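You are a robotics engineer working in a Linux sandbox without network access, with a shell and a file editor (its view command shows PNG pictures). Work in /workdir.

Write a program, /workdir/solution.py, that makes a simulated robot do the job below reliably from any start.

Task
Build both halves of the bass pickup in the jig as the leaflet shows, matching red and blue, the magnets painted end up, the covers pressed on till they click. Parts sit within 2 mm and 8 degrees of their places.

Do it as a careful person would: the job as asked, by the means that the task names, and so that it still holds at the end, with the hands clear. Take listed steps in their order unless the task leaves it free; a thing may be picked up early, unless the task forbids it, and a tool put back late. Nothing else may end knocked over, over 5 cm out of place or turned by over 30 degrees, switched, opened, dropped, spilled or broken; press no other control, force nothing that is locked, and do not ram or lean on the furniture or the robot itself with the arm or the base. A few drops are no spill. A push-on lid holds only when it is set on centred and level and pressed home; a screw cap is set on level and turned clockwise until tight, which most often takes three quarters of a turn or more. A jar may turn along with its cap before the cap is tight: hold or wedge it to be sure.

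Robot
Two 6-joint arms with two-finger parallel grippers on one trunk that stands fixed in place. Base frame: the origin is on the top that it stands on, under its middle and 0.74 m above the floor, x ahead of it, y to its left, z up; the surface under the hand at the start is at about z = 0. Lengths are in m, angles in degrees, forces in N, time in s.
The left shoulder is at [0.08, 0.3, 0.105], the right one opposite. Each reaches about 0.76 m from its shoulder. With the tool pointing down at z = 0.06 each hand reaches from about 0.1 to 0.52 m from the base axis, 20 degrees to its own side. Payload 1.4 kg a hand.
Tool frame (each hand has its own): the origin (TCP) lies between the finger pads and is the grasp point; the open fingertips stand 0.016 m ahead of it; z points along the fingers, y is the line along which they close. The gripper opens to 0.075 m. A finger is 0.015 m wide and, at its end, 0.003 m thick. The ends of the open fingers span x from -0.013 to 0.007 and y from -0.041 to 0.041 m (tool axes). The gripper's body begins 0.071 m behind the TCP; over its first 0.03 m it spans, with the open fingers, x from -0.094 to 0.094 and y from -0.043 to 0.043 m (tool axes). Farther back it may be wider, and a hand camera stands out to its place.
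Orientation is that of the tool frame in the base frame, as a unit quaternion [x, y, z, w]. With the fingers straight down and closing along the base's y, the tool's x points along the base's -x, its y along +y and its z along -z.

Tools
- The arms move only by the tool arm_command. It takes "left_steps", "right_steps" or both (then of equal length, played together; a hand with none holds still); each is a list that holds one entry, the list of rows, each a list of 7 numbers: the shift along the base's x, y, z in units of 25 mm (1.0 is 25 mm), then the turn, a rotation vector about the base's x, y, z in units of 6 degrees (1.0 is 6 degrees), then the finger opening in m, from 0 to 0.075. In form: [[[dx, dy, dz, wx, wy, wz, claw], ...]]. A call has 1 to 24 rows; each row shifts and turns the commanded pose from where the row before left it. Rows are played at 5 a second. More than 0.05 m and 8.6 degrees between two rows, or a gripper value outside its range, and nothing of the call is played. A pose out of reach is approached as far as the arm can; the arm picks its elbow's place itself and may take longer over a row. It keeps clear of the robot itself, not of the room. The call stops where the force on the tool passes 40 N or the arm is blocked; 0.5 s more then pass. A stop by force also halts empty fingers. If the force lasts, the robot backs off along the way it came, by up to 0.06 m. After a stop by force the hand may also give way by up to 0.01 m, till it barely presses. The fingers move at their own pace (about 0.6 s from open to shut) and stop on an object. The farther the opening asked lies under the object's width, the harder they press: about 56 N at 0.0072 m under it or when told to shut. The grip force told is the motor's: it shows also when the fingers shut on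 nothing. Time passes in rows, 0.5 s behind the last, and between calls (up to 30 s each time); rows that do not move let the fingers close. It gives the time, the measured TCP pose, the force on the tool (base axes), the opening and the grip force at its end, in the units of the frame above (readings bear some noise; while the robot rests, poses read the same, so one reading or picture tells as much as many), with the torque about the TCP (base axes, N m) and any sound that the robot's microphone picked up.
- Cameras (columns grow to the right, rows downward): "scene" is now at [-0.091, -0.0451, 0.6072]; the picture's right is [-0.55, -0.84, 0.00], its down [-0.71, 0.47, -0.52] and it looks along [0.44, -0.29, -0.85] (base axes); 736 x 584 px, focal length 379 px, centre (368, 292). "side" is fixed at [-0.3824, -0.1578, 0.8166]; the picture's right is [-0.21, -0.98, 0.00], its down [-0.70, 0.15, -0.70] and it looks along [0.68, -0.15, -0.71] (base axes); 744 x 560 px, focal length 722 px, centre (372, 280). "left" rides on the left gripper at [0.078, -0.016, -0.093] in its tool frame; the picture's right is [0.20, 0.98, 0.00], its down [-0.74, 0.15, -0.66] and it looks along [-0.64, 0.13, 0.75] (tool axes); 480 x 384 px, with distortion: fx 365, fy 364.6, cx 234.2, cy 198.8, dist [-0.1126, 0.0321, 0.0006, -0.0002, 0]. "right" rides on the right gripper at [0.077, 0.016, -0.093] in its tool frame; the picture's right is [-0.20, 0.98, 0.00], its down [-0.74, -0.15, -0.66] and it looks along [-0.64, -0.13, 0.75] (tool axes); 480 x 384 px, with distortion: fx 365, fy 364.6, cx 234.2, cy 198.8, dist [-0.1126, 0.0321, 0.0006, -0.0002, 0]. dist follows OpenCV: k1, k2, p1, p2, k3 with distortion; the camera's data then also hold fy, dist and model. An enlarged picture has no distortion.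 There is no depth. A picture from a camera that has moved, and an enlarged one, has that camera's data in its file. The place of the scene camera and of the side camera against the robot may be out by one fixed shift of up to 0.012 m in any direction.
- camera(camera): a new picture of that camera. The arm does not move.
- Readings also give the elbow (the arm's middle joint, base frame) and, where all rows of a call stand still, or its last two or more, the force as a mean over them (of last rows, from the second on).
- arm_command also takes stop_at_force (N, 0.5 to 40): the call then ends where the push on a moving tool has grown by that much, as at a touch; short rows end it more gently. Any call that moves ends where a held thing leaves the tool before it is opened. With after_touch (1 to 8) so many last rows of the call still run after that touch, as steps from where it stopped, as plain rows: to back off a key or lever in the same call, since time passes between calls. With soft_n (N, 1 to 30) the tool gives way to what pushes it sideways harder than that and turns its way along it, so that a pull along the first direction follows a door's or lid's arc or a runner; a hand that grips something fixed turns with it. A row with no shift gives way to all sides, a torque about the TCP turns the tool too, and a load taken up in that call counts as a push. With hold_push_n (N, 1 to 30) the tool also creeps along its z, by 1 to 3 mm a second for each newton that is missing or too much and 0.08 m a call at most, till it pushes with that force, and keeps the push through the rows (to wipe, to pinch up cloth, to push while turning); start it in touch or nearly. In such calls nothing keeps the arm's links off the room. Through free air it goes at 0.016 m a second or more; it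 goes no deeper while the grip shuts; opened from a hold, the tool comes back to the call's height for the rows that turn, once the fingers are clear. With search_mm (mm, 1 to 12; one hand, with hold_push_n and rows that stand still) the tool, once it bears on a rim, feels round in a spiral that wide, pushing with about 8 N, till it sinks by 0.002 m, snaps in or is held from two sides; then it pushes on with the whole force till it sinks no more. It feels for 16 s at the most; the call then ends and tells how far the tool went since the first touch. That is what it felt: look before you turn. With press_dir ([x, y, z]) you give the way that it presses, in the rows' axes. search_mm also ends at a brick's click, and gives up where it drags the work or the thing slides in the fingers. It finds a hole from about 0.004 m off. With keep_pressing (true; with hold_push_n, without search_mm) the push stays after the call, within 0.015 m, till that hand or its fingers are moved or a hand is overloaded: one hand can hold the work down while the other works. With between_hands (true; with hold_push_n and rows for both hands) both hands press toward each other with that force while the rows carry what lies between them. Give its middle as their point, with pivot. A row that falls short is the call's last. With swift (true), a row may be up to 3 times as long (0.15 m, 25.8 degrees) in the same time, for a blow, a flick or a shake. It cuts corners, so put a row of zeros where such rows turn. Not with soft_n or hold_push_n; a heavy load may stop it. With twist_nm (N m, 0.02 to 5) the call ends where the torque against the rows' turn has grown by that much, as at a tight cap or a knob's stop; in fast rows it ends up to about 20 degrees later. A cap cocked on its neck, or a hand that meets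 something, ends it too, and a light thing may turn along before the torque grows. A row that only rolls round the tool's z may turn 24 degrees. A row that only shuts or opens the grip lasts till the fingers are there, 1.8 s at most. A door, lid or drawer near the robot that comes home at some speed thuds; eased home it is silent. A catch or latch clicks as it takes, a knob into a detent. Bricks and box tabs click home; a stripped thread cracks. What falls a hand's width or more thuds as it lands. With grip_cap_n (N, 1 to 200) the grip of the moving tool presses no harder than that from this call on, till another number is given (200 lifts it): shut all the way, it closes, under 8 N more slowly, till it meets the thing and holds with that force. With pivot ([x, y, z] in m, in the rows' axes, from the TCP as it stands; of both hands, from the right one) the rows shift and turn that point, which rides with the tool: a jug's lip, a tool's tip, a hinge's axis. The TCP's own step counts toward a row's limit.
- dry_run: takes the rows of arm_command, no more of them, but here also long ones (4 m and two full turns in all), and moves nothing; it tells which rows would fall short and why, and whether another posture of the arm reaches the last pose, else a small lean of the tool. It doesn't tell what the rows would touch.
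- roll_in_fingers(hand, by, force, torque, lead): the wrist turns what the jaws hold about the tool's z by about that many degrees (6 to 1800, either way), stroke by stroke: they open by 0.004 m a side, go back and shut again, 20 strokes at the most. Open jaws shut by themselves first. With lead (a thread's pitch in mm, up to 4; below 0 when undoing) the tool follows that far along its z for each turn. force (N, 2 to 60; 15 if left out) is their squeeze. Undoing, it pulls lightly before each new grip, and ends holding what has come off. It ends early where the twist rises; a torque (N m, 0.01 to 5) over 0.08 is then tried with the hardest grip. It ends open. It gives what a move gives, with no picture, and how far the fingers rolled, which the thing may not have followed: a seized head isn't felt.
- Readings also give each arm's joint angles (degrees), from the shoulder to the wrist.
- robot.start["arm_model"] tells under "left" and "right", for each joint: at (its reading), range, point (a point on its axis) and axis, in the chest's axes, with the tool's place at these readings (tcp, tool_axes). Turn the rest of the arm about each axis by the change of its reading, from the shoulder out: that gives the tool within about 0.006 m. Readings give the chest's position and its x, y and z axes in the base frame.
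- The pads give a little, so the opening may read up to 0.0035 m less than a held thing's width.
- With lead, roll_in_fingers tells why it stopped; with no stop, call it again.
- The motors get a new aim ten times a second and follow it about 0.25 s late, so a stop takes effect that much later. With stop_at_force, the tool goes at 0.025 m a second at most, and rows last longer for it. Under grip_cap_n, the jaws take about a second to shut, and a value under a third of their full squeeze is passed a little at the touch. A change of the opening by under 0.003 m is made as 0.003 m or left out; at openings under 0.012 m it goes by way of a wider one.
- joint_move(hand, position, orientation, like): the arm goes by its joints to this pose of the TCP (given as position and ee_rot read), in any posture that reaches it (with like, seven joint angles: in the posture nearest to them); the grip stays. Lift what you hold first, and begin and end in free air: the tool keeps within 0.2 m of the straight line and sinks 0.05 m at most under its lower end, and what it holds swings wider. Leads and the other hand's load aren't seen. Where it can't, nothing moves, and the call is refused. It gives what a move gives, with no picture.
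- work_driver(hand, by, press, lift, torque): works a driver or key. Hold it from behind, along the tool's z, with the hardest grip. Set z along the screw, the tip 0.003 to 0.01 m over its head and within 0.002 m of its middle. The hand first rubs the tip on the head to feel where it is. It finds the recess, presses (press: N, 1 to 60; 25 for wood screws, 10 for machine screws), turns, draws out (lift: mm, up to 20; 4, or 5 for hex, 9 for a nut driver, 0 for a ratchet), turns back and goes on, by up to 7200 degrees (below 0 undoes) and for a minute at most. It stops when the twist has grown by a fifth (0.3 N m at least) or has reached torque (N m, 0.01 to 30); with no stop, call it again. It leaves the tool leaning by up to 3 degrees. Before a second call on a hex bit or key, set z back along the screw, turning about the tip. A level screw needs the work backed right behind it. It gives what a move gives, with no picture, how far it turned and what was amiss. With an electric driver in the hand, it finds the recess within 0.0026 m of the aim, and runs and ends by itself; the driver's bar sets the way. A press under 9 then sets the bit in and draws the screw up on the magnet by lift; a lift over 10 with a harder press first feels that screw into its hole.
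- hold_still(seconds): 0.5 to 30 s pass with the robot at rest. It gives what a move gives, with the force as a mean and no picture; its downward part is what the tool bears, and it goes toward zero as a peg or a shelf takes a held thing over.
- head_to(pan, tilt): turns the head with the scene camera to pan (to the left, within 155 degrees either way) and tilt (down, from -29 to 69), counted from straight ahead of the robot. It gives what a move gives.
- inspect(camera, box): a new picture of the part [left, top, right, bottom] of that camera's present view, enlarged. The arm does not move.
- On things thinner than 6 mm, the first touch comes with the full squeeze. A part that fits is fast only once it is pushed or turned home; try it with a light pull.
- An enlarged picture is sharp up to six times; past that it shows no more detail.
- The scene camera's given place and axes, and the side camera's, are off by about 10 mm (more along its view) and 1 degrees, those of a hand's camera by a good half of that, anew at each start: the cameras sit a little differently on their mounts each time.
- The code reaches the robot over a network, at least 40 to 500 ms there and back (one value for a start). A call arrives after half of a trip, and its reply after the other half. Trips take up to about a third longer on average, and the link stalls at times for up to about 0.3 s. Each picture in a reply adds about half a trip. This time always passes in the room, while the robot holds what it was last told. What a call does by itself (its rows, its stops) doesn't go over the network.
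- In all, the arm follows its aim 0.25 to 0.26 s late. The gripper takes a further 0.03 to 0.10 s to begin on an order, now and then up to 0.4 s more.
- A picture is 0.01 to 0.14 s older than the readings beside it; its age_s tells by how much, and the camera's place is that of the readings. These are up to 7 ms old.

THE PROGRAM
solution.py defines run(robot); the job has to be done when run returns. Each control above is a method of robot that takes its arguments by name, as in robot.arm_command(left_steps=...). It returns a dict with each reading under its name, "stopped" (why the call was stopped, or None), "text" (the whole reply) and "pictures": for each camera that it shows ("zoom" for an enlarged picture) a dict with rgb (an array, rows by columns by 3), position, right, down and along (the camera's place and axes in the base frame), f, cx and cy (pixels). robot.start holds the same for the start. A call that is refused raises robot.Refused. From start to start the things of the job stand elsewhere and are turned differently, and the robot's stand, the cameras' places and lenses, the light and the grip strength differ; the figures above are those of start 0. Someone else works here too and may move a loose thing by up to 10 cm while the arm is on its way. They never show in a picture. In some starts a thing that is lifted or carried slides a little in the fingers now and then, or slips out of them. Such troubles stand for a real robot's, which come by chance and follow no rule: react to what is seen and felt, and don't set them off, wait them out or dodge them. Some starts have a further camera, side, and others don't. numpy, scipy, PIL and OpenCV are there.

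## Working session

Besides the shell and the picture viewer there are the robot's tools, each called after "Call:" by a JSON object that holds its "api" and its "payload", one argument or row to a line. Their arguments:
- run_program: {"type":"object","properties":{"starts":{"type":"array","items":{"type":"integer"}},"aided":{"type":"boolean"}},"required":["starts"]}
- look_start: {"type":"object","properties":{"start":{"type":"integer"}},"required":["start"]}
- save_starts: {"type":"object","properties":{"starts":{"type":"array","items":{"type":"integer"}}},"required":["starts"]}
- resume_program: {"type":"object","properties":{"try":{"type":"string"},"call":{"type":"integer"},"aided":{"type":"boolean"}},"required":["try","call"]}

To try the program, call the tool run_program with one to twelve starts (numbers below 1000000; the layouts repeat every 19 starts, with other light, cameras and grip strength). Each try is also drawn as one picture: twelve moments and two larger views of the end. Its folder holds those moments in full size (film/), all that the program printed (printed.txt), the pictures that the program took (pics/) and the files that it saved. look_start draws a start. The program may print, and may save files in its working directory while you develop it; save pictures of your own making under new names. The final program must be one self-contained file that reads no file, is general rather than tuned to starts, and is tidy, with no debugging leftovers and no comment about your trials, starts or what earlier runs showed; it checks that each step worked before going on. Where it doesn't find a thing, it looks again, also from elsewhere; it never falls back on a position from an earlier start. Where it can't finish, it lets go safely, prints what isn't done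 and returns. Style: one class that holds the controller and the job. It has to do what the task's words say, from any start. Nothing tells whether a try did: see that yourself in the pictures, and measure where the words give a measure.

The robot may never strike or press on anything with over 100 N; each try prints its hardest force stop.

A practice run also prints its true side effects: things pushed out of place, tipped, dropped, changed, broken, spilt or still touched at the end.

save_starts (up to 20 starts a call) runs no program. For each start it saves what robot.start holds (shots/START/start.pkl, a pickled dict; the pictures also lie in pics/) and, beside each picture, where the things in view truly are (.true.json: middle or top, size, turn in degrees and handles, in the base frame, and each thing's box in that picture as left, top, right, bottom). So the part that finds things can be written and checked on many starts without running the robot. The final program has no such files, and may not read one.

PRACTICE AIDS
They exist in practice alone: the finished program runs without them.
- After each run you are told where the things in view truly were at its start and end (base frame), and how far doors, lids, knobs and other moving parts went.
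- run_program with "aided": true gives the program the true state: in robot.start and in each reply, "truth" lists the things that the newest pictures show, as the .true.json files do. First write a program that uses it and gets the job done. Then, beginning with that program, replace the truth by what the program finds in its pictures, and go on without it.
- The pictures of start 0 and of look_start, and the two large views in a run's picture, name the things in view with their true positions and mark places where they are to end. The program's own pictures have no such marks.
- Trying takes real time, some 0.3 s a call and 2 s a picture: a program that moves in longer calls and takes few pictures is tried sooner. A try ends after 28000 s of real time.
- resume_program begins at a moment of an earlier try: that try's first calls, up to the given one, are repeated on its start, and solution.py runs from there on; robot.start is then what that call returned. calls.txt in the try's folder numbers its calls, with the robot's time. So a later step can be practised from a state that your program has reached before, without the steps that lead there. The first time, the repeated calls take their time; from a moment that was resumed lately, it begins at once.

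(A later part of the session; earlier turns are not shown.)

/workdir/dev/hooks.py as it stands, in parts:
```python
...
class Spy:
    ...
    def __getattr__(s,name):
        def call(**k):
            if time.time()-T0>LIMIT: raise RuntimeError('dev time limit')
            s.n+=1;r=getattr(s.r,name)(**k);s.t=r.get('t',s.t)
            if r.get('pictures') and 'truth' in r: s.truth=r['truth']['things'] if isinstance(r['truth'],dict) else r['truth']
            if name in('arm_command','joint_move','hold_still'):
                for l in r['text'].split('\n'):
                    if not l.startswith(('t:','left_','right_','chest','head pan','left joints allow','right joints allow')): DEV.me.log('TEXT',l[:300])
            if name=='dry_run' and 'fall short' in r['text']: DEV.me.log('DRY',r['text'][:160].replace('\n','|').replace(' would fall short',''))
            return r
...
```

```bash
cd /workdir; cat src/e_spot.py src/f_grasp.py; cat dev/lg.sh dev/ev.sh dev/view.py
```

```text
# ---------------------------------------------------------------- spotting things by their colour

CELL = 2.0
MAP_HEIGHT = 12.0
SORTS = {("holder", None): ("brown", 2), ("cover", None): ("cream", 2), ("coil", "red"): ("red", 1),
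         ("coil", "blue"): ("blue", 1), ("plate", None): ("brass", 2), ("magnet", "red"): ("red", 4),
         ("magnet", "blue"): ("blue", 4)}       # kind and colour: shade and count
FLOORS = {"jig": JIG_TOP, "holder": 12.0, "plate": PLATE_FLOOR, "coil": 14.0, "cover": 12.0}


def colour_map(view):
    """The view as a map from above, its cells sorted by how their colour differs from the table's wood."""
    eye = view.pose[:3, 3]
    border = on_plane(view, np.mgrid[0:1:5j, 0:1:5j].reshape(2, -1).T * view.size, MAP_HEIGHT)[:, :2]
    low = np.max([border.min(axis=0), eye[:2] - 2 * eye[2], (-500, -1100)], axis=0)
    high = np.min([border.max(axis=0), eye[:2] + 2 * eye[2], (900, 1100)], axis=0)
    x, y = np.meshgrid(*(np.arange(a, b, CELL) for a, b in zip(low, high)))
    points = np.dstack([x, y, np.full_like(x, MAP_HEIGHT)])
    pixels = project(view, apply(inv(view.pose), points))
    seen = in_picture(view, pixels, 0)
    red, green, blue = np.moveaxis(np.log(sample(view.rgb, pixels) + 6), 2, 0)
    greener, bluer = green - red, blue - green
    woody = seen & (greener > -0.55) & (greener < -0.15) & (bluer > -0.9) & (bluer < -0.3) & (red > 4.2)
    usual = [np.median(channel[woody]) if woody.sum() > 0.05 * seen.sum() else value
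             for channel, value in ((greener, -0.34), (bluer, -0.55), (green, 4.6))]
    greener, bluer, lighter = greener - usual[0], bluer - usual[1], green - usual[2]
    woody = 1.0 * (seen & (np.abs(greener) < 0.12) & (np.abs(bluer) < 0.2))
    greener, bluer, lighter = (channel - cv2.blur(channel * woody, (90, 90)) / (cv2.blur(woody, (90, 90)) + 0.02)
                               for channel in (greener, bluer, lighter))
    masks = {"red": (greener < -0.25) & (bluer > 0.1) & (red > 3.8),
             "blue": (bluer > 0.7) & (greener + bluer > 1.15) & (blue > 3.7),
             "brass": (2 * greener - bluer > 0.16) & (greener > -0.2) & (np.hypot(greener, bluer) > 0.15),
             "cream": (greener > 0.17) & (bluer > 0.1) & (lighter > 0.25),
             "brown": (np.abs(greener) < 0.25) & (bluer > 0.06) & (bluer < 0.5) & (lighter < 0),
             "wood": (np.abs(greener) < 0.12) & (np.abs(bluer) < 0.2)}
    return SimpleNamespace(points=points, eye=eye, masks={name: np.float32(mask & seen) for name, mask in masks.items()})


def patches(chart, shade, half_length, half_width, height):
    """Pose on the table and clearness of each patch of this shade and size."""
    reach = int((np.hypot(half_length, half_width) + 14) / CELL)
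    y, x = np.mgrid[-reach:reach + 1, -reach:reach + 1] * CELL
    turns, scores = np.arange(0, np.pi, np.pi / 18 if half_length > half_width else np.pi), []
    for turn in turns:
        beyond = np.maximum(np.abs(x * np.cos(turn) + y * np.sin(turn)) - half_length,
                            np.abs(y * np.cos(turn) - x * np.sin(turn)) - half_width)
        inside, around = beyond < 0, (beyond > 2) & (beyond < 9)
        scores.append(cv2.filter2D(chart.masks[shade], -1, inside / inside.sum() - 1.5 * around / around.sum()))
    best = cv2.blur(np.max(scores, axis=0), (3, 3)) * (cv2.blur(chart.masks["wood"], (70, 70)) > 0.1)
    result = []
    while best.max() > 0.3 and len(result) < 40:
        row, column = np.unravel_index(best.argmax(), best.shape)
        turn = turns[np.argmax([score[row, column] for score in scores])]
        result.append((pose(*at_height(chart.eye, chart.points[row, column], height)[:2], rz=turn), best.max()))
        cv2.circle(best, (int(column), int(row)), int((half_length + 6) / CELL), 0, -1)
    return result


def spot_jig(view, parts):
    """The pose of the jig with these parts on it, found from the red and the blue label, or None."""
    chart, fits = colour_map(view), []
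    reds, blues = (patches(chart, colour, 32, 9, JIG_TOP) for colour in NESTS)
    for red, blue in ((red[:2, 3], blue[:2, 3]) for red, _ in reds for blue, _ in blues):
        if 80 < norm(blue - red) < 112:
            guess = pose(*(red + blue) / 2, rz=np.arctan2(*(blue - red)[::-1])) @ pose(y=31)
            fits.append(fit_around(view, jig_edges, guess, [20, 20, 12, 1.2, 1.2, 6], (6, 4, 2, 1, 1),
                                   [body_of(part, guess) for part in parts]))
    best = max(fits, key=lambda fit: fit.merit, default=None)
    return best.pose if best and best.share > 0.6 else None


def spot_leaflet(view):
    """The pose of the leaflet's foot, found among the straight borders of the table's wood, or None."""
    chart, fits = colour_map(view), []
    wood = cv2.medianBlur(np.uint8(255 * chart.masks["wood"]), 9)
    border = cv2.morphologyEx(wood, cv2.MORPH_GRADIENT, np.ones((3, 3)))
    lines = cv2.HoughLinesP(border, 1, DEG, 70, minLineLength=200 / CELL, maxLineGap=40 / CELL)
    for line in () if lines is None else lines.reshape(-1, 2, 2):
        ends = at_height(chart.eye, chart.points[line[:, 1], line[:, 0]], 0)
        frame = pose(*ends.mean(axis=0), rz=np.arctan2(*(ends[1] - ends[0])[1::-1]))
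        frame = frame @ pose(rz=np.pi * (apply(inv(frame), chart.eye)[1] > 0))
        slack = norm(ends[1] - ends[0]) / 2 - LEAFLET[1, 0]
        fits += [fit_edges(view, leaflet_edges, frame @ pose(shift), [50, 50, 5, 1, 1, 8], (30, 20, 10, 5, 3))
                 for shift in (-slack, 0, slack)]
    best = max(fits, key=lambda fit: fit.merit, default=None)
    return best.pose if best and best.share > 0.45 else None


def fit_thing(view, thing, spread, doubt, blockers, rounds=2):
    """Fits a thing that lies within the doubt of its pose. spread: across, up (mm), lean and turn (degrees).

    Rims have parallel edges that a fit can mix up, so it is begun anew beside, before and behind its result.
    """
    across, up, tip, turn = spread
    roll, turn = 0.05 if thing.kind == "fallen magnet" else tip, 0.05 if thing.kind == "magnet" else turn
    spread, model = [across, across, up, roll, tip, turn], edges_of(thing)
    reaches = [doubt] + [reach for reach in (3, 2, 1.2, 0.7, 0.4, 0.3) if reach < doubt]
    best = fit_around(view, model, thing.pose, spread, reaches, blockers)
    sight = best.pose[:3, 3] - view.pose[:3, 3]
    shifts = [(0, 0), (-1.5, 0), (1.5, 0), (-3, 0), (3, 0), (0, -1.8), (0, 1.8)]
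    for _ in range(rounds if best.share > 0.3 else 0):
        guesses = [pose(*sight * scale) @ best.pose @ pose(*shift) for shift in shifts for scale in (0, -0.025, 0.025)]
        rival = max((fit_edges(view, model, guess, spread, (1.0, 0.6, 0.3), blockers, thing.pose) for guess in guesses),
                    key=lambda fit: fit.merit)
        if rival.merit < 1.04 * best.merit:
            break
        best = rival
    return best


def hole_is_empty(view, mouth, blockers):
    """Whether a coil's hole shows dark where a magnet's painted top would be seen; None if that is hidden."""
    eye = view.pose[:3, 3]
    spot = at_height(eye, apply(mouth, (0, 0, 2.5)), mouth[2, 3])
    points = np.vstack([spot + box(0.8, 0.8, 0, 0)[::2], apply(mouth, box(2, 9, 0, 0)[::2])])
    pixels = project(view, apply(inv(view.pose), points))
    colours, seen = np.log(sample(view.rgb, pixels[None])[0] + 6), in_picture(view, pixels) & ~hidden(points, blockers, eye)
    if seen[:4].all() and seen[4:].any():
        return bool(norm(colours[:4].mean(axis=0) - colours[4:][seen[4:]], axis=1).min() > 1.3)
    return None


def rests_on(point, support):
    return (np.abs(apply(inv(support.pose), point)[:2]) < np.subtract(SIZES[support.kind][:2], 3)).all()


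def stood(eye, point, height, supports, kind):
    """Where the point truly lies that is seen there and is that high over the underside of a thing of this kind."""
    floors = [0.0]
    for support in supports:
        floor = support.pose[2, 3] + FLOORS.get(support.kind, 0) - 6 * ((kind, support.kind) == ("magnet", "holder"))
        if support.kind in FLOORS and rests_on(at_height(eye, point, floor + height), support):
            floors.append(floor)
    return at_height(eye, point, max(floors) + height)


def paint_near(view, point, colour):
    """The middle of the dab of that paint which is seen near the point."""
    points = apply(inv(view.pose), point) + np.mgrid[-24:25, -24:25, :1].T[0]
    paint = np.log(sample(view.rgb, project(view, points)) + 20) @ PAINT[colour]
    dab = (cv2.GaussianBlur(paint, (0, 0), 3) - cv2.GaussianBlur(paint, (0, 0), 7))[10:-10, 10:-10]
    return apply(view.pose, points[10:-10, 10:-10][np.unravel_index(dab.argmax(), dab.shape)])


def tumbles(view, thing, supports):
    """The other ways in which a thing that is seen there may lie, each with the spread for its fit."""
    eye = view.pose[:3, 3]
    if thing.kind in PAINT_MIDDLES:
        paint = paint_near(view, apply(thing.pose, PAINT_MIDDLES[thing.kind]), thing.colour)
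        for kind, middle in PAINT_MIDDLES.items():
            place = stood(eye, paint, middle[2], supports, kind)
            for turn in np.radians(range(0, 1 if kind == "magnet" else 360, 30)):
                yield make_thing(kind, thing.colour, pose(*place, rz=turn) @ inv(pose(*middle))), (4, 2, 1, 20)
    elif thing.kind != "holder":
        top = SIZES[thing.kind][2]
        for rise, tip in product((4, 12), [(0, 0), (0, 0.25), (0, -0.25), *product((0.4, -0.4), (0, 0.2, -0.2))]):
            place = at_height(eye, apply(thing.pose, (0, 0, top)), thing.pose[2, 3] + top + rise)
            frame = pose(*place, rz=heading(thing.pose)) @ pose(0, 0, 0, *tip) @ pose(z=-top)
            yield make_thing(thing.kind, thing.colour, frame), (8, 8, 12, 10)


def likeness(view, magnet, colour, shifts):
    """For each shift of a magnet, how well its outline matches the view; zero where its paint does not."""
    def pixels(points):
        return project(view, apply(inv(view.pose), apply(magnet.pose, points) + shifts[:, None]))

    def painted(middle, size):
        return np.log(sample(view.rgb, pixels(middle + box(size, size, -size, size))) + 20) @ PAINT[colour] > 0.35

    edges = edges_of(magnet)(apply(inv(magnet.pose), view.pose[:3, 3]))
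    outline = pixels(edges[:, :3])
    along = (pixels(edges[:, :3] + edges[:, 3:6]) - outline).mean(axis=0)
    along *= 0.5 * norm(along, axis=1).max() / norm(along, axis=1, keepdims=True)
    ahead, across = (norm(sample(view.rgb, outline + step) - sample(view.rgb, outline - step), axis=2)
                     for step in (along, along[:, ::-1] * (-1, 1)))
    bare = magnet.kind == "magnet" or painted((-4, 0, 4), 1.5).mean(axis=1) < 0.3
    return np.mean((across - ahead) / (across + ahead + 6), axis=1) * bare * painted(PAINT_MIDDLES[magnet.kind], 1.7).all(1)


def fit_stray(view, ground, blockers):
    """The best fit of a magnet that has dropped on a coil or label of its own colour, where only its outline shows."""
    a, b, height = np.add(SIZES[ground.kind], np.multiply((8, 8, 0), ground.kind == "label"))
    shifts = np.mgrid[-a:a:0.8, -b:b:0.8, :1].reshape(3, -1).T @ ground.pose[:3, :3].T
    fits = []
    for kind, turns, pitches in (("magnet", [0], [0]), ("fallen magnet", range(0, 360, 15), [0, 0.3, -0.3])):
        magnets = [make_thing(kind, None, ground.pose @ pose(z=height, rz=turn * DEG)) for turn in turns]
        scores = np.array([likeness(view, magnet, ground.colour, shifts) for magnet in magnets])
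        scores *= ~hidden(corners_of(magnets[0]).mean(axis=0) + shifts, blockers, view.pose[:3, 3])
        for _ in range(4):
            turn, place = np.unravel_index(scores.argmax(), scores.shape)
            scores[turn] *= norm(shifts - shifts[place], axis=1) > 3
            for pitch in pitches:
                guess = pose(*shifts[place]) @ magnets[turn].pose @ pose(z=4, ry=pitch) @ pose(z=-4)
                fit = fit_thing(view, make_thing(kind, None, guess), (2, 2, 2 * len(pitches), 10), 1, blockers, rounds=0)
                alike = likeness(view, make_thing(kind, None, fit.pose), ground.colour, np.zeros((1, 3)))[0] > 0
                fit.kind, fit.share = kind, fit.share * np.sqrt(fit.in_sight) * alike
                fits.append(fit)
    return max(fits, key=lambda fit: fit.share)


def spot_strays(view, colour, blockers, things):
    """Fits of the magnets that a close view shows on the coils and labels of their colour among these things."""
    seated = [grown(body_of(thing), 0.5) for thing in things if thing.kind == "magnet"]
    grounds = [thing for thing in things if thing.colour == colour and thing.kind in ("coil", "label")]
    middles = [apply(inv(view.pose), ground.pose[:3, 3]) for ground in grounds]
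    fits = [fit_stray(view, ground, blockers + seated) for ground, middle in zip(grounds, middles)
            if 0 < 3 * middle[2] < view.focal[0] and in_picture(view, project(view, middle), -100)]
    return [fit for fit in fits if fit.share > 0.62]


def fit_loose(view, thing, doubt, blockers, supports, tumbled=True):
    """Fits a loose thing as it is noted and, if that fits poorly, as it may have tumbled. The fit tells the kind.

    An outstretched hand may also be some millimetres higher or lower than it reads.
    """
    kind, spread = thing.kind, (2 * doubt, 2, 1.5, 8)
    fit = fit_thing(view, thing, spread, doubt, blockers)
    if lean(view.pose @ DOWN) > 70 * DEG:
        fit = max(fit, *(fit_thing(view, make_thing(kind, thing.colour, raised(thing.pose, rise)), spread, doubt, blockers)
                         for rise in (-7, -3.5, 3.5, 7)), key=lambda fit: fit.merit)
    if tumbled and fit.share < 0.75 and fit.in_sight > 0.4:
        rivals = [(fit_thing(view, rival, spread, 3, blockers, rounds=0), rival, spread)
                  for rival, spread in tumbles(view, make_thing(kind, thing.colour, fit.pose), supports)]
        for rough, rival, spread in sorted(rivals, key=lambda entry: entry[0].share)[-1:]:
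            rival.pose = rough.pose
            fine = fit_thing(view, rival, spread, 1, blockers)
            if fine.share > max(0.65, fit.share + 0.12):
                fit, kind = fine, rival.kind
    fit.kind, fit.pose = kind, fit.pose if lean(fit.pose) > (8 if "magnet" in kind else 4) * DEG else levelled(fit.pose)
    return fit


def spot_things(view, blockers, known, fixed, lost):
    """The loose things in a view. They may rest on known or fixed things, and a lost sort may have tumbled."""
    strays = spot_strays(view, lost[1], blockers, fixed) if lost and lost[0] == "magnet" else ()
    chart, things = colour_map(view), [make_thing(fit.kind, lost[1], fit.pose, fit.share + 0.8) for fit in strays]
    for (kind, colour), (shade, count) in SORTS.items():
        if list(map(sort_of, fixed)).count((kind, colour)) == count:
            continue
        height, small, tumbled = SIZES[kind][2], kind == "magnet", (kind, colour) == lost
        for guess, score in patches(chart, shade, *SIZES[kind]):
            supports = [other for other in (*things, *known, *fixed) if small or other.kind == "jig"]
            top = stood(chart.eye, apply(guess, (0, 0, height)), height, supports, kind)[None]
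            taken = [body_of(other) for other in things if not small or other.colour == colour]
            taken += [body_of(other) for other in fixed
                      if (other.colour == colour if colour else kind in (other.kind, "holder"))]
            if hidden(top, blockers, chart.eye)[0] or hidden(at_height(chart.eye, top, 0), taken, chart.eye, 2)[0]:
                continue
            guess[:3, 3] = top[0] - (0, 0, height)
            fit = fit_loose(view, make_thing(kind, colour, guess), 2.5 if small else 4, blockers, supports, tumbled)
            if fit.share > max(0.55, 1.15 - score) and fit.in_sight > 0.4:
                if fit.kind == kind and abs(fit.pose[2, 3] - guess[2, 3]) < 4 and lean(fit.pose) < DEG:
                    fit.pose[2, 3] = guess[2, 3]
                things.append(make_thing(fit.kind, colour, fit.pose, fit.share + score))
    return things


# ---------------------------------------------------------------- ways to take a part

TILTS = (0, 10, -10, 18, -20, 27, -30, 35, 41, 44, 47, 50)
TIP_HEIGHTS = {"plate": 2.5, "coil": 7.0, "magnet": 11.0, "cover": 4.0,
               "fallen magnet": 0.5}                                         # of the fingertips over the underside
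ENTRY_DEPTHS = {"plate": BRACKET_HEIGHT, "coil": 5.0, "magnet": 14.0, "cover": 9.0}
SEATED = {"plate": 1.5, "coil": 1.8, "magnet": 10.8, "cover": 5.5}           # how high over its seat it may be let go
SIDE_STEPS = ((0, 0), (0, 0), (0.9, 0), (-0.9, 0), (0, 0.7), (0, -0.7))      # where each try at a seat aims
GRIP = 30.0
CARRY_HEIGHT = 52.0
RELAY_COST = 60.0
SQUEEZE = 3.0               # how far the fingers may seem to overlap a neighbour where there is no other way


def make_grasps(tips, tilt, width, use, cost):
    """Grasps that end with the fingertips there, the hand leaning about them toward its camera's side.

    They come with a wide or a narrow opening and, for cramped places, off-centre or askew, which the pads set right.
    """
    tool, slack = pose(ry=-tilt * DEG) @ pose(1, 0, FINGERTIP) @ DOWN, min(75 - width, 30) / 2 - 3
    ways, cost = [(22, pose(), 0), (12, pose(), 5)], cost + 0.6 * abs(tilt) + 3 * max(0, tilt - 41)
    ways += [(30, pose(y=side * slack), 120) for side in (1, -1) if width > 20]
    ways += [(30, pose(rz=side * 20 * DEG), 140) for side in (1, -1) if 20 < width < 40]
    return [SimpleNamespace(tool=tips @ offset @ tool, hold=inv(tips @ tool), width=width, opening=min(width + play, 75),
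                            use=use, cost=cost + extra) for play, offset, extra in ways]


def grasps(thing):
    """The ways to take a thing: the tool's pose against it, its pose in the shut hand, width, opening, use and cost.

    A grasp serves to insert the thing, to stand it up, or only to move it to a better place.
    """
    half_length, half_width, _ = SIZES[thing.kind]
    if thing.kind == "magnet":
        for turn, (tilt, shift) in product(range(0, 360, 15), [*product(TILTS, [0]), *product((0, 10), (3.2, -3.2))]):
            yield from make_grasps(pose(rz=turn * DEG) @ pose(shift, 0, TIP_HEIGHTS["magnet"]), tilt, 2 * half_width,
                                   "insert" if -10 <= tilt <= 18 else "move", 10 * abs(shift))
        return
    fallen, lowest = thing.kind == "fallen magnet", corners_of(thing)[:, 2].min()
    for turn, tilt in product((0, 90, 180, 270), TILTS + (-38,) * fallen):
        lengthwise = turn % 180 == 90
        across, along = ((0,), (0, 4.5, -3)) if fallen else ((0, -6, 6, -18, 18, -24), (0, -7))
        for shift in along if lengthwise else across:
            tips = pose(2.5 * (fallen and not lengthwise), rz=turn * DEG) @ pose(
                shift, 0, TIP_HEIGHTS[thing.kind] + 6 * np.sin(abs(tilt) * DEG))
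            use, cost = "move", abs(shift) + 15 * lengthwise + RELAY_COST * fallen
            if fallen and (turn, tilt) in ((0, -38), (180, 41)):
                use, cost = "stand up", -25
            elif -10 <= tilt <= 18 and abs(shift) < 8 and not lengthwise and not fallen:
                use = "insert"
            for grasp in make_grasps(tips, tilt, 2 * (half_length if lengthwise else half_width), use, cost):
                hand = apply(thing.pose @ grasp.tool, np.vstack([*finger_bodies(grasp.opening), GRIPPER_BODY]))
                if lean(thing.pose) < DEG or hand[:, 2].min() > lowest - 2:
                    yield grasp


def eased(hold):
    """The slight lean that a load is given when it is set down, where the hand would else lean onto the table."""
    hand = inv(hold) @ DOWN
    axis, limit = np.cross(hand[:3, 2], (0, 0, 1)), (46 if hand[2, 0] > 0 else 42) * DEG
    return pose(0, 0, 0, *axis / max(norm(axis), 0.1) * max(0, lean(hand) - limit))


def seat_pose(seat, jig):
    """Where a part belongs, given the jig's pose."""
    return jig @ (seat.offset if seat.base is None else seat.base.pose @ seat.offset)


def turned_like(kind, frame, other):
    """Of the poses that are the same for this kind of part, the one that is turned most like the other."""
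    turn = heading(inv(frame) @ other) * (kind != "fallen magnet")
    return frame @ pose(rz=turn if kind == "magnet" else turn - wrap(turn, np.pi))
# usage: lg.sh run_start [from to] ; without range: only events
f=/workdir/runs/$(echo $1 | sed 's/_/_start/')/printed.txt
if [ -z "$2" ]; then grep -E 'Setback|Error|Failure|END|TEXT|not done|Not done' $f | cut -c1-${W:-130} | uniq -c | sed 's/^ *//'
else awk -F/ -v a=$2 -v b=$3 '/^[0-9]+\//{n=$1} n>=a && n<=b && $0!~/^ *$/' $f | sed 's/  */ /g;s/\[ /[/g' | cut -c1-${W:-150}; fi
# condensed log without measurements
sh /workdir/dev/lg.sh $1 $2 $3 | grep -v -E '^[0-9/]* (off|m|hold|press|cal) ' | sed 's/^[0-9/]* DRY \([a-z]*\).*(row [0-9]*: \([^;]*\);.*/DRY \1/;s/ open [0-9]*//;s/ q \[.*//;s/\. / /g;s/\.\]/]/g' | uniq -c | sed 's/^ *1 //;s/^ *//'
import sys,pickle,glob,cv2,numpy as np
sys.path.insert(0,'/workdir/tmp');from mont import mont
# usage: view.py scale cols run:n1,n2 ...
import os
if os.path.exists('/workdir/tmp/a.png'): os.remove('/workdir/tmp/a.png')
sys.path.insert(0,'/workdir/dev');from shots import load
sc=float(sys.argv[1]);ims=[]
for a in sys.argv[3:]:
    r,ns=a.split(':');S=load(r)
    for n in ns.split(','):
        raw=n.endswith('r');n=int(n.rstrip('r'));im=cv2.imread(S[n]['file']);im=cv2.resize(im,None,fx=sc,fy=sc,interpolation=cv2.INTER_AREA if sc<1 else cv2.INTER_CUBIC);s=S.get(n,dict(fits=[],tag=''))
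        for k,f in enumerate([] if raw else s['fits']):
            for u in f['px']: cv2.circle(im,tuple(int(x) for x in np.clip(((u+.5)*sc-.5)*16,-1e6,1e6)),12,[(0,255,0),(255,255,0),(255,0,255),(0,255,255)][k%4],-1,cv2.LINE_AA,4)
        cv2.putText(im,'%s:%d %s %s'%(r,n,s['tag'].split(' ')[-1],' '.join('%.2f'%f['share'] for f in s['fits'][:4])),(3,12),0,.4,(0,255,255),1);ims.append(im)
mont(ims,'/workdir/tmp/a.png',int(sys.argv[2]))
```

```bash
cd /workdir && for s in 928 930 938 941 944 945 946; do echo "== $s"; W=110 sh dev/lg.sh 028_$s | head -32; done
```

```text
== 928
1 Setback: the fingers missed the plate
9 Setback: there is no room to set the plate down
1 Not done, because there were too many setbacks. Still to go in: 1 plate(s), 2 coil(s), 8 magnet(s), 2 cover(s)
3 Setback: there is no room to set the plate down
1 135/250 END built 1 real 372 cpu 76
== 930
1 Setback: TEST drop row 21 at [-70.3 -28.6  71.1]
1 Setback: the coil would not go in
1 Setback: TEST drop row 12 at [-40.8   6.6  84.4]
1 Setback: TEST drop row 11 at [31.4  8.3 83.6]
2 Setback: the fingers missed the fallen magnet
1 Setback: the fallen magnet is not where it was
1 Setback: the magnet would not go in
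1 Setback: the magnet is not where it was
1 Setback: the magnet is not in its place
8 Setback: the magnet would not go in
1 Not done, because there were too many setbacks. Still to go in: 2 magnet(s), 2 cover(s).
1 1818/2531 END built 10 real 3561 cpu 365
== 938
1 Setback: TEST drop row 14 at [-50.8   4.3  79.5]
1 Setback: TEST drop row 11 at [-43.    6.6  84. ]
1 Setback: the fallen magnet is not where it was
1 Setback: TEST drop row 12 at [  59.2 -117.5   88.9]
10 Setback: the cover would not go in
1 Not done, because there were too many setbacks. Still to go in: 2 cover(s).
1 1699/2183 END built 12 real 3494 cpu 241
== 941
1 Setback: TEST drop row 21 at [-56.5   8.8  86.9]
1 Setback: the magnet is not where it was
1 Not done, because the part is nowhere to be seen. Still to go in: 5 magnet(s), 2 cover(s).
1 480/762 END built 7 real 1217 cpu 257
== 944
1 Setback: TEST drop row 21 at [-62.6 -20.5  76.5]
1 Setback: TEST drop row 10 at [-64.8   6.4  83.2]
1 Setback: TEST drop row 11 at [30.   6.3 83.8]
2 Setback: the cover would not go in
1 Setback: the cover is not where it was
5 Setback: the cover would not go in
1 Setback: the cover did not click
1 Setback: the cover is not where it was
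1 Not done, because there were too many setbacks. Still to go in: 2 cover(s).
1 1475/2051 END built 12 real 3085 cpu 248
== 945
1 Setback: the plate is not in its place
1 183/223 TEXT stops so far: 1
1 183/223 TEXT stopped in row 10 (right hand): the arm was blocked (arm near the robot's body); the commanded po
1 Setback: the right arm stopped: stopped in row 10 (right hand): the arm was blocked (arm near the robot's body
1 184/224 TEXT stops so far: 1
1 185/225 TEXT stops so far: 1
1 204/232 TEXT stops so far: 1
1 237/243 TEXT stops so far: 1
1 241/248 TEXT stops so far: 1
1 243/250 TEXT stops so far: 1
1 244/251 TEXT stops so far: 1
1 245/253 TEXT stops so far: 1
1 246/256 TEXT stops so far: 1
1 249/260 TEXT stops so far: 1
1 252/265 TEXT stops so far: 1
1 253/266 TEXT stops so far: 1
1 254/268 TEXT stops so far: 1
1 255/269 TEXT stops so far: 1
1 256/271 TEXT stops so far: 1
1 258/277 TEXT stops so far: 1
1 262/280 TEXT stops so far: 1
1 264/282 TEXT stops so far: 1
1 265/284 TEXT stops so far: 1
1 266/287 TEXT stops so far: 1
1 268/290 TEXT stops so far: 1
1 269/294 TEXT stops so far: 1
1 272/296 TEXT stops so far: 1
1 274/298 TEXT stops so far: 1
1 275/299 TEXT stops so far: 1
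1 276/300 TEXT stops so far: 1
1 278/302 TEXT stops so far: 1
1 279/303 TEXT stops so far: 1
== 946
1 Setback: TEST drop row 17 at [-41.5   4.8  84.1]
1 Setback: TEST drop row 16 at [28.1  3.4 85.8]
1 Setback: TEST drop row 4 at [-52.6   8.7  74. ]
1 659/1087 TEXT heard: snap
3 Setback: the cover is not where it was
1 Setback: the cover is not in its place
6 Setback: the cover did not click
1 Not done, because there were too many setbacks. Still to go in: 1 cover(s).
1 1379/2326 END built 13 real 3509 cpu 650
```

```bash
cd /workdir && sed -i "s/'right joints allow'))/'right joints allow','stops so far'))/" dev/hooks.py; sh dev/ev.sh 028_928 0 140 | head -70; echo ======; sh dev/ev.sh 028_945 40 200 | head -60; grep -A3 "arm was blocked" runs/028_start945/printed.txt | cut -c1-500 | head
```

```text
0/0 SEARCH
20/10 found _hol(154,-56,0|1.7) _hol(465,-398,0|1.3) _cov(327,-368,0|1.7) _cov(417,-35,0|1.7) rcoi(240,-304,0|1.7) bcoi(506,-259,0|1.6) _pla(724,-311,
27/44 INSTALL plate red
29/49 hover plate [305.2 138.6 0 ] right direct tilt 18 cost 11
31/49 reloc 0.84 [-10 -0 3.9 0 0 0.2] pla z 3.9 true [316, 138, 0, 0] -165.0 0
34/53 reloc 0.88 [-0.8 -0.1 0.3 0 0 -0 ] pla z 4.2 true [316, 138, 0, 0] -165.0 0
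62/96 CHECK 0.77 0.90 0.90 [0.4 -0 -0.4 -0 -0.1 0 ] [-0.2 0.3 0 0 0 -0.1] true [324, -131, 18, 18] 135.0 0
62/96 INSTALL plate blue
64/104 hover plate [724.5 -311.1 0 ] right RELAY tilt 47 cost 64
66/104 reloc 0.54 0.84 [-1.1 10.6 3.7 0 0 -0.2] pla z 3.7 true [735, -313, 0, 0] -12.0 0
71/116 reloc 0.91 0.39 [-1.3 -0.8 1.2 0 0 0.1] pla z 4.9 true [735, -313, 0, 0] -12.0 0
Setback: the fingers missed the plate
84/148 hover plate [724.8 -321.2 4.9] right RELAY tilt 47 cost 70
86/148 reloc 0.83 0.36 [1.2 1.3 -2.2 0 0 0.1] pla z 2.7 true [735, -313, 0, 0] -12.0 0
92/160 reloc 0.89 0.36 [1 0.6 0.7 0 0 -0.2] pla z 3.4 true [735, -313, 0, 0] -12.0 0
9 Setback: there is no room to set the plate down
Not done, because there were too many setbacks Still to go in: 1 plate(s), 2 coil(s), 8 magnet(s), 2 cover(s).
3 Setback: there is no room to set the plate down
The hands could not be taken clear.
135/250 END built 1 real 372 cpu 76
======
59/84 CHECK 0.92 0.63 0.77 [2.2 0.2 0.4 2.6 -2.2 -0.3] None true [252, -131, 18, 20] -45.0 4
Setback: the plate is not in its place
65/96 CHECK 0.79 0.58 0.82 [-1.7 0 1.6 -1.2 3.2 -0.6] None true [252, -131, 18, 20] -45.0 4
68/106 hover plate [248.6 -131.1 19.6] right direct tilt 3 cost 0
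70/106 reloc 0.85 [-0.2 1 1.5 0.7 -3.1 0 ] pla z 21.1 true [252, -131, 18, 20] -45.0 4
73/113 reloc 0.75 [0.2 0.2 -1.2 0 0 -0.4] pla z 19.8 true [252, -131, 18, 20] -45.0 4
112/158 CHECK 0.93 0.78 0.80 [-1.1 -0.2 1.3 -0.2 5 0.5] [-0.1 -0.2 0 0 0 -0.2] true [253, -132, 18, 18] -45.0 0
112/158 INSTALL plate blue
114/163 hover plate [66.8 86.1 0 ] right direct tilt 0 cost 0
116/163 reloc 0.84 [-0.1 0.1 0.4 0 0 0.1] pla z 4.6 true [71, 87, 0, 0] 125.0 0
119/166 reloc 0.87 [0.2 -0.2 0.1 0 0 -0.1] pla z 4.7 true [71, 87, 0, 0] 125.0 0
142/200 CHECK 0.86 0.83 0.85 [-0.1 0.1 0.8 0.2 -0.8 -0.1] [-0.2 0.3 0 0 0 0.2] true [321, -199, 18, 18] -45.0 0
142/200 INSTALL coil red
17 DRY right
162/214 hover coil [63.4 -158.1 0 ] right RELAY tilt 0 cost 18
164/214 reloc 1.00 [-0.4 -0 2.8 0 0 0.1] coi z 2.8 true [68, -157, 0, 0] 140.0 0
17 DRY right
183/223 TEXT stops so far: 1
183/223 TEXT stopped in row 10 (right hand): the arm was blocked (arm near the robot's body); the commanded pose is now the measured one
Setback: the right arm stopped: stopped in row 10 (right hand): the arm was blocked (arm near the robot's body); the commanded pose is now the measure
184/224 TEXT stops so far: 1
185/225 TEXT stops so far: 1
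15 DRY right
183/223 TEXT stopped in row 10 (right hand): the arm was blocked (arm near the robot's body); the commanded pose is now the measured one
183/223     off [-4.6 46.7 21.6] travel
Setback: the right arm stopped: stopped in row 10 (right hand): the arm was blocked (arm near the robot's body); the commanded pose is now the measured one
184/224 TEXT stops so far: 1
185/225 TEXT stops so far: 1
186/225 DRY right hand: row 16, 17 (row 16: the arm would meet the robot's body; short by 0.012 m and 0.0 degrees; another posture of the arm reaches the l
```

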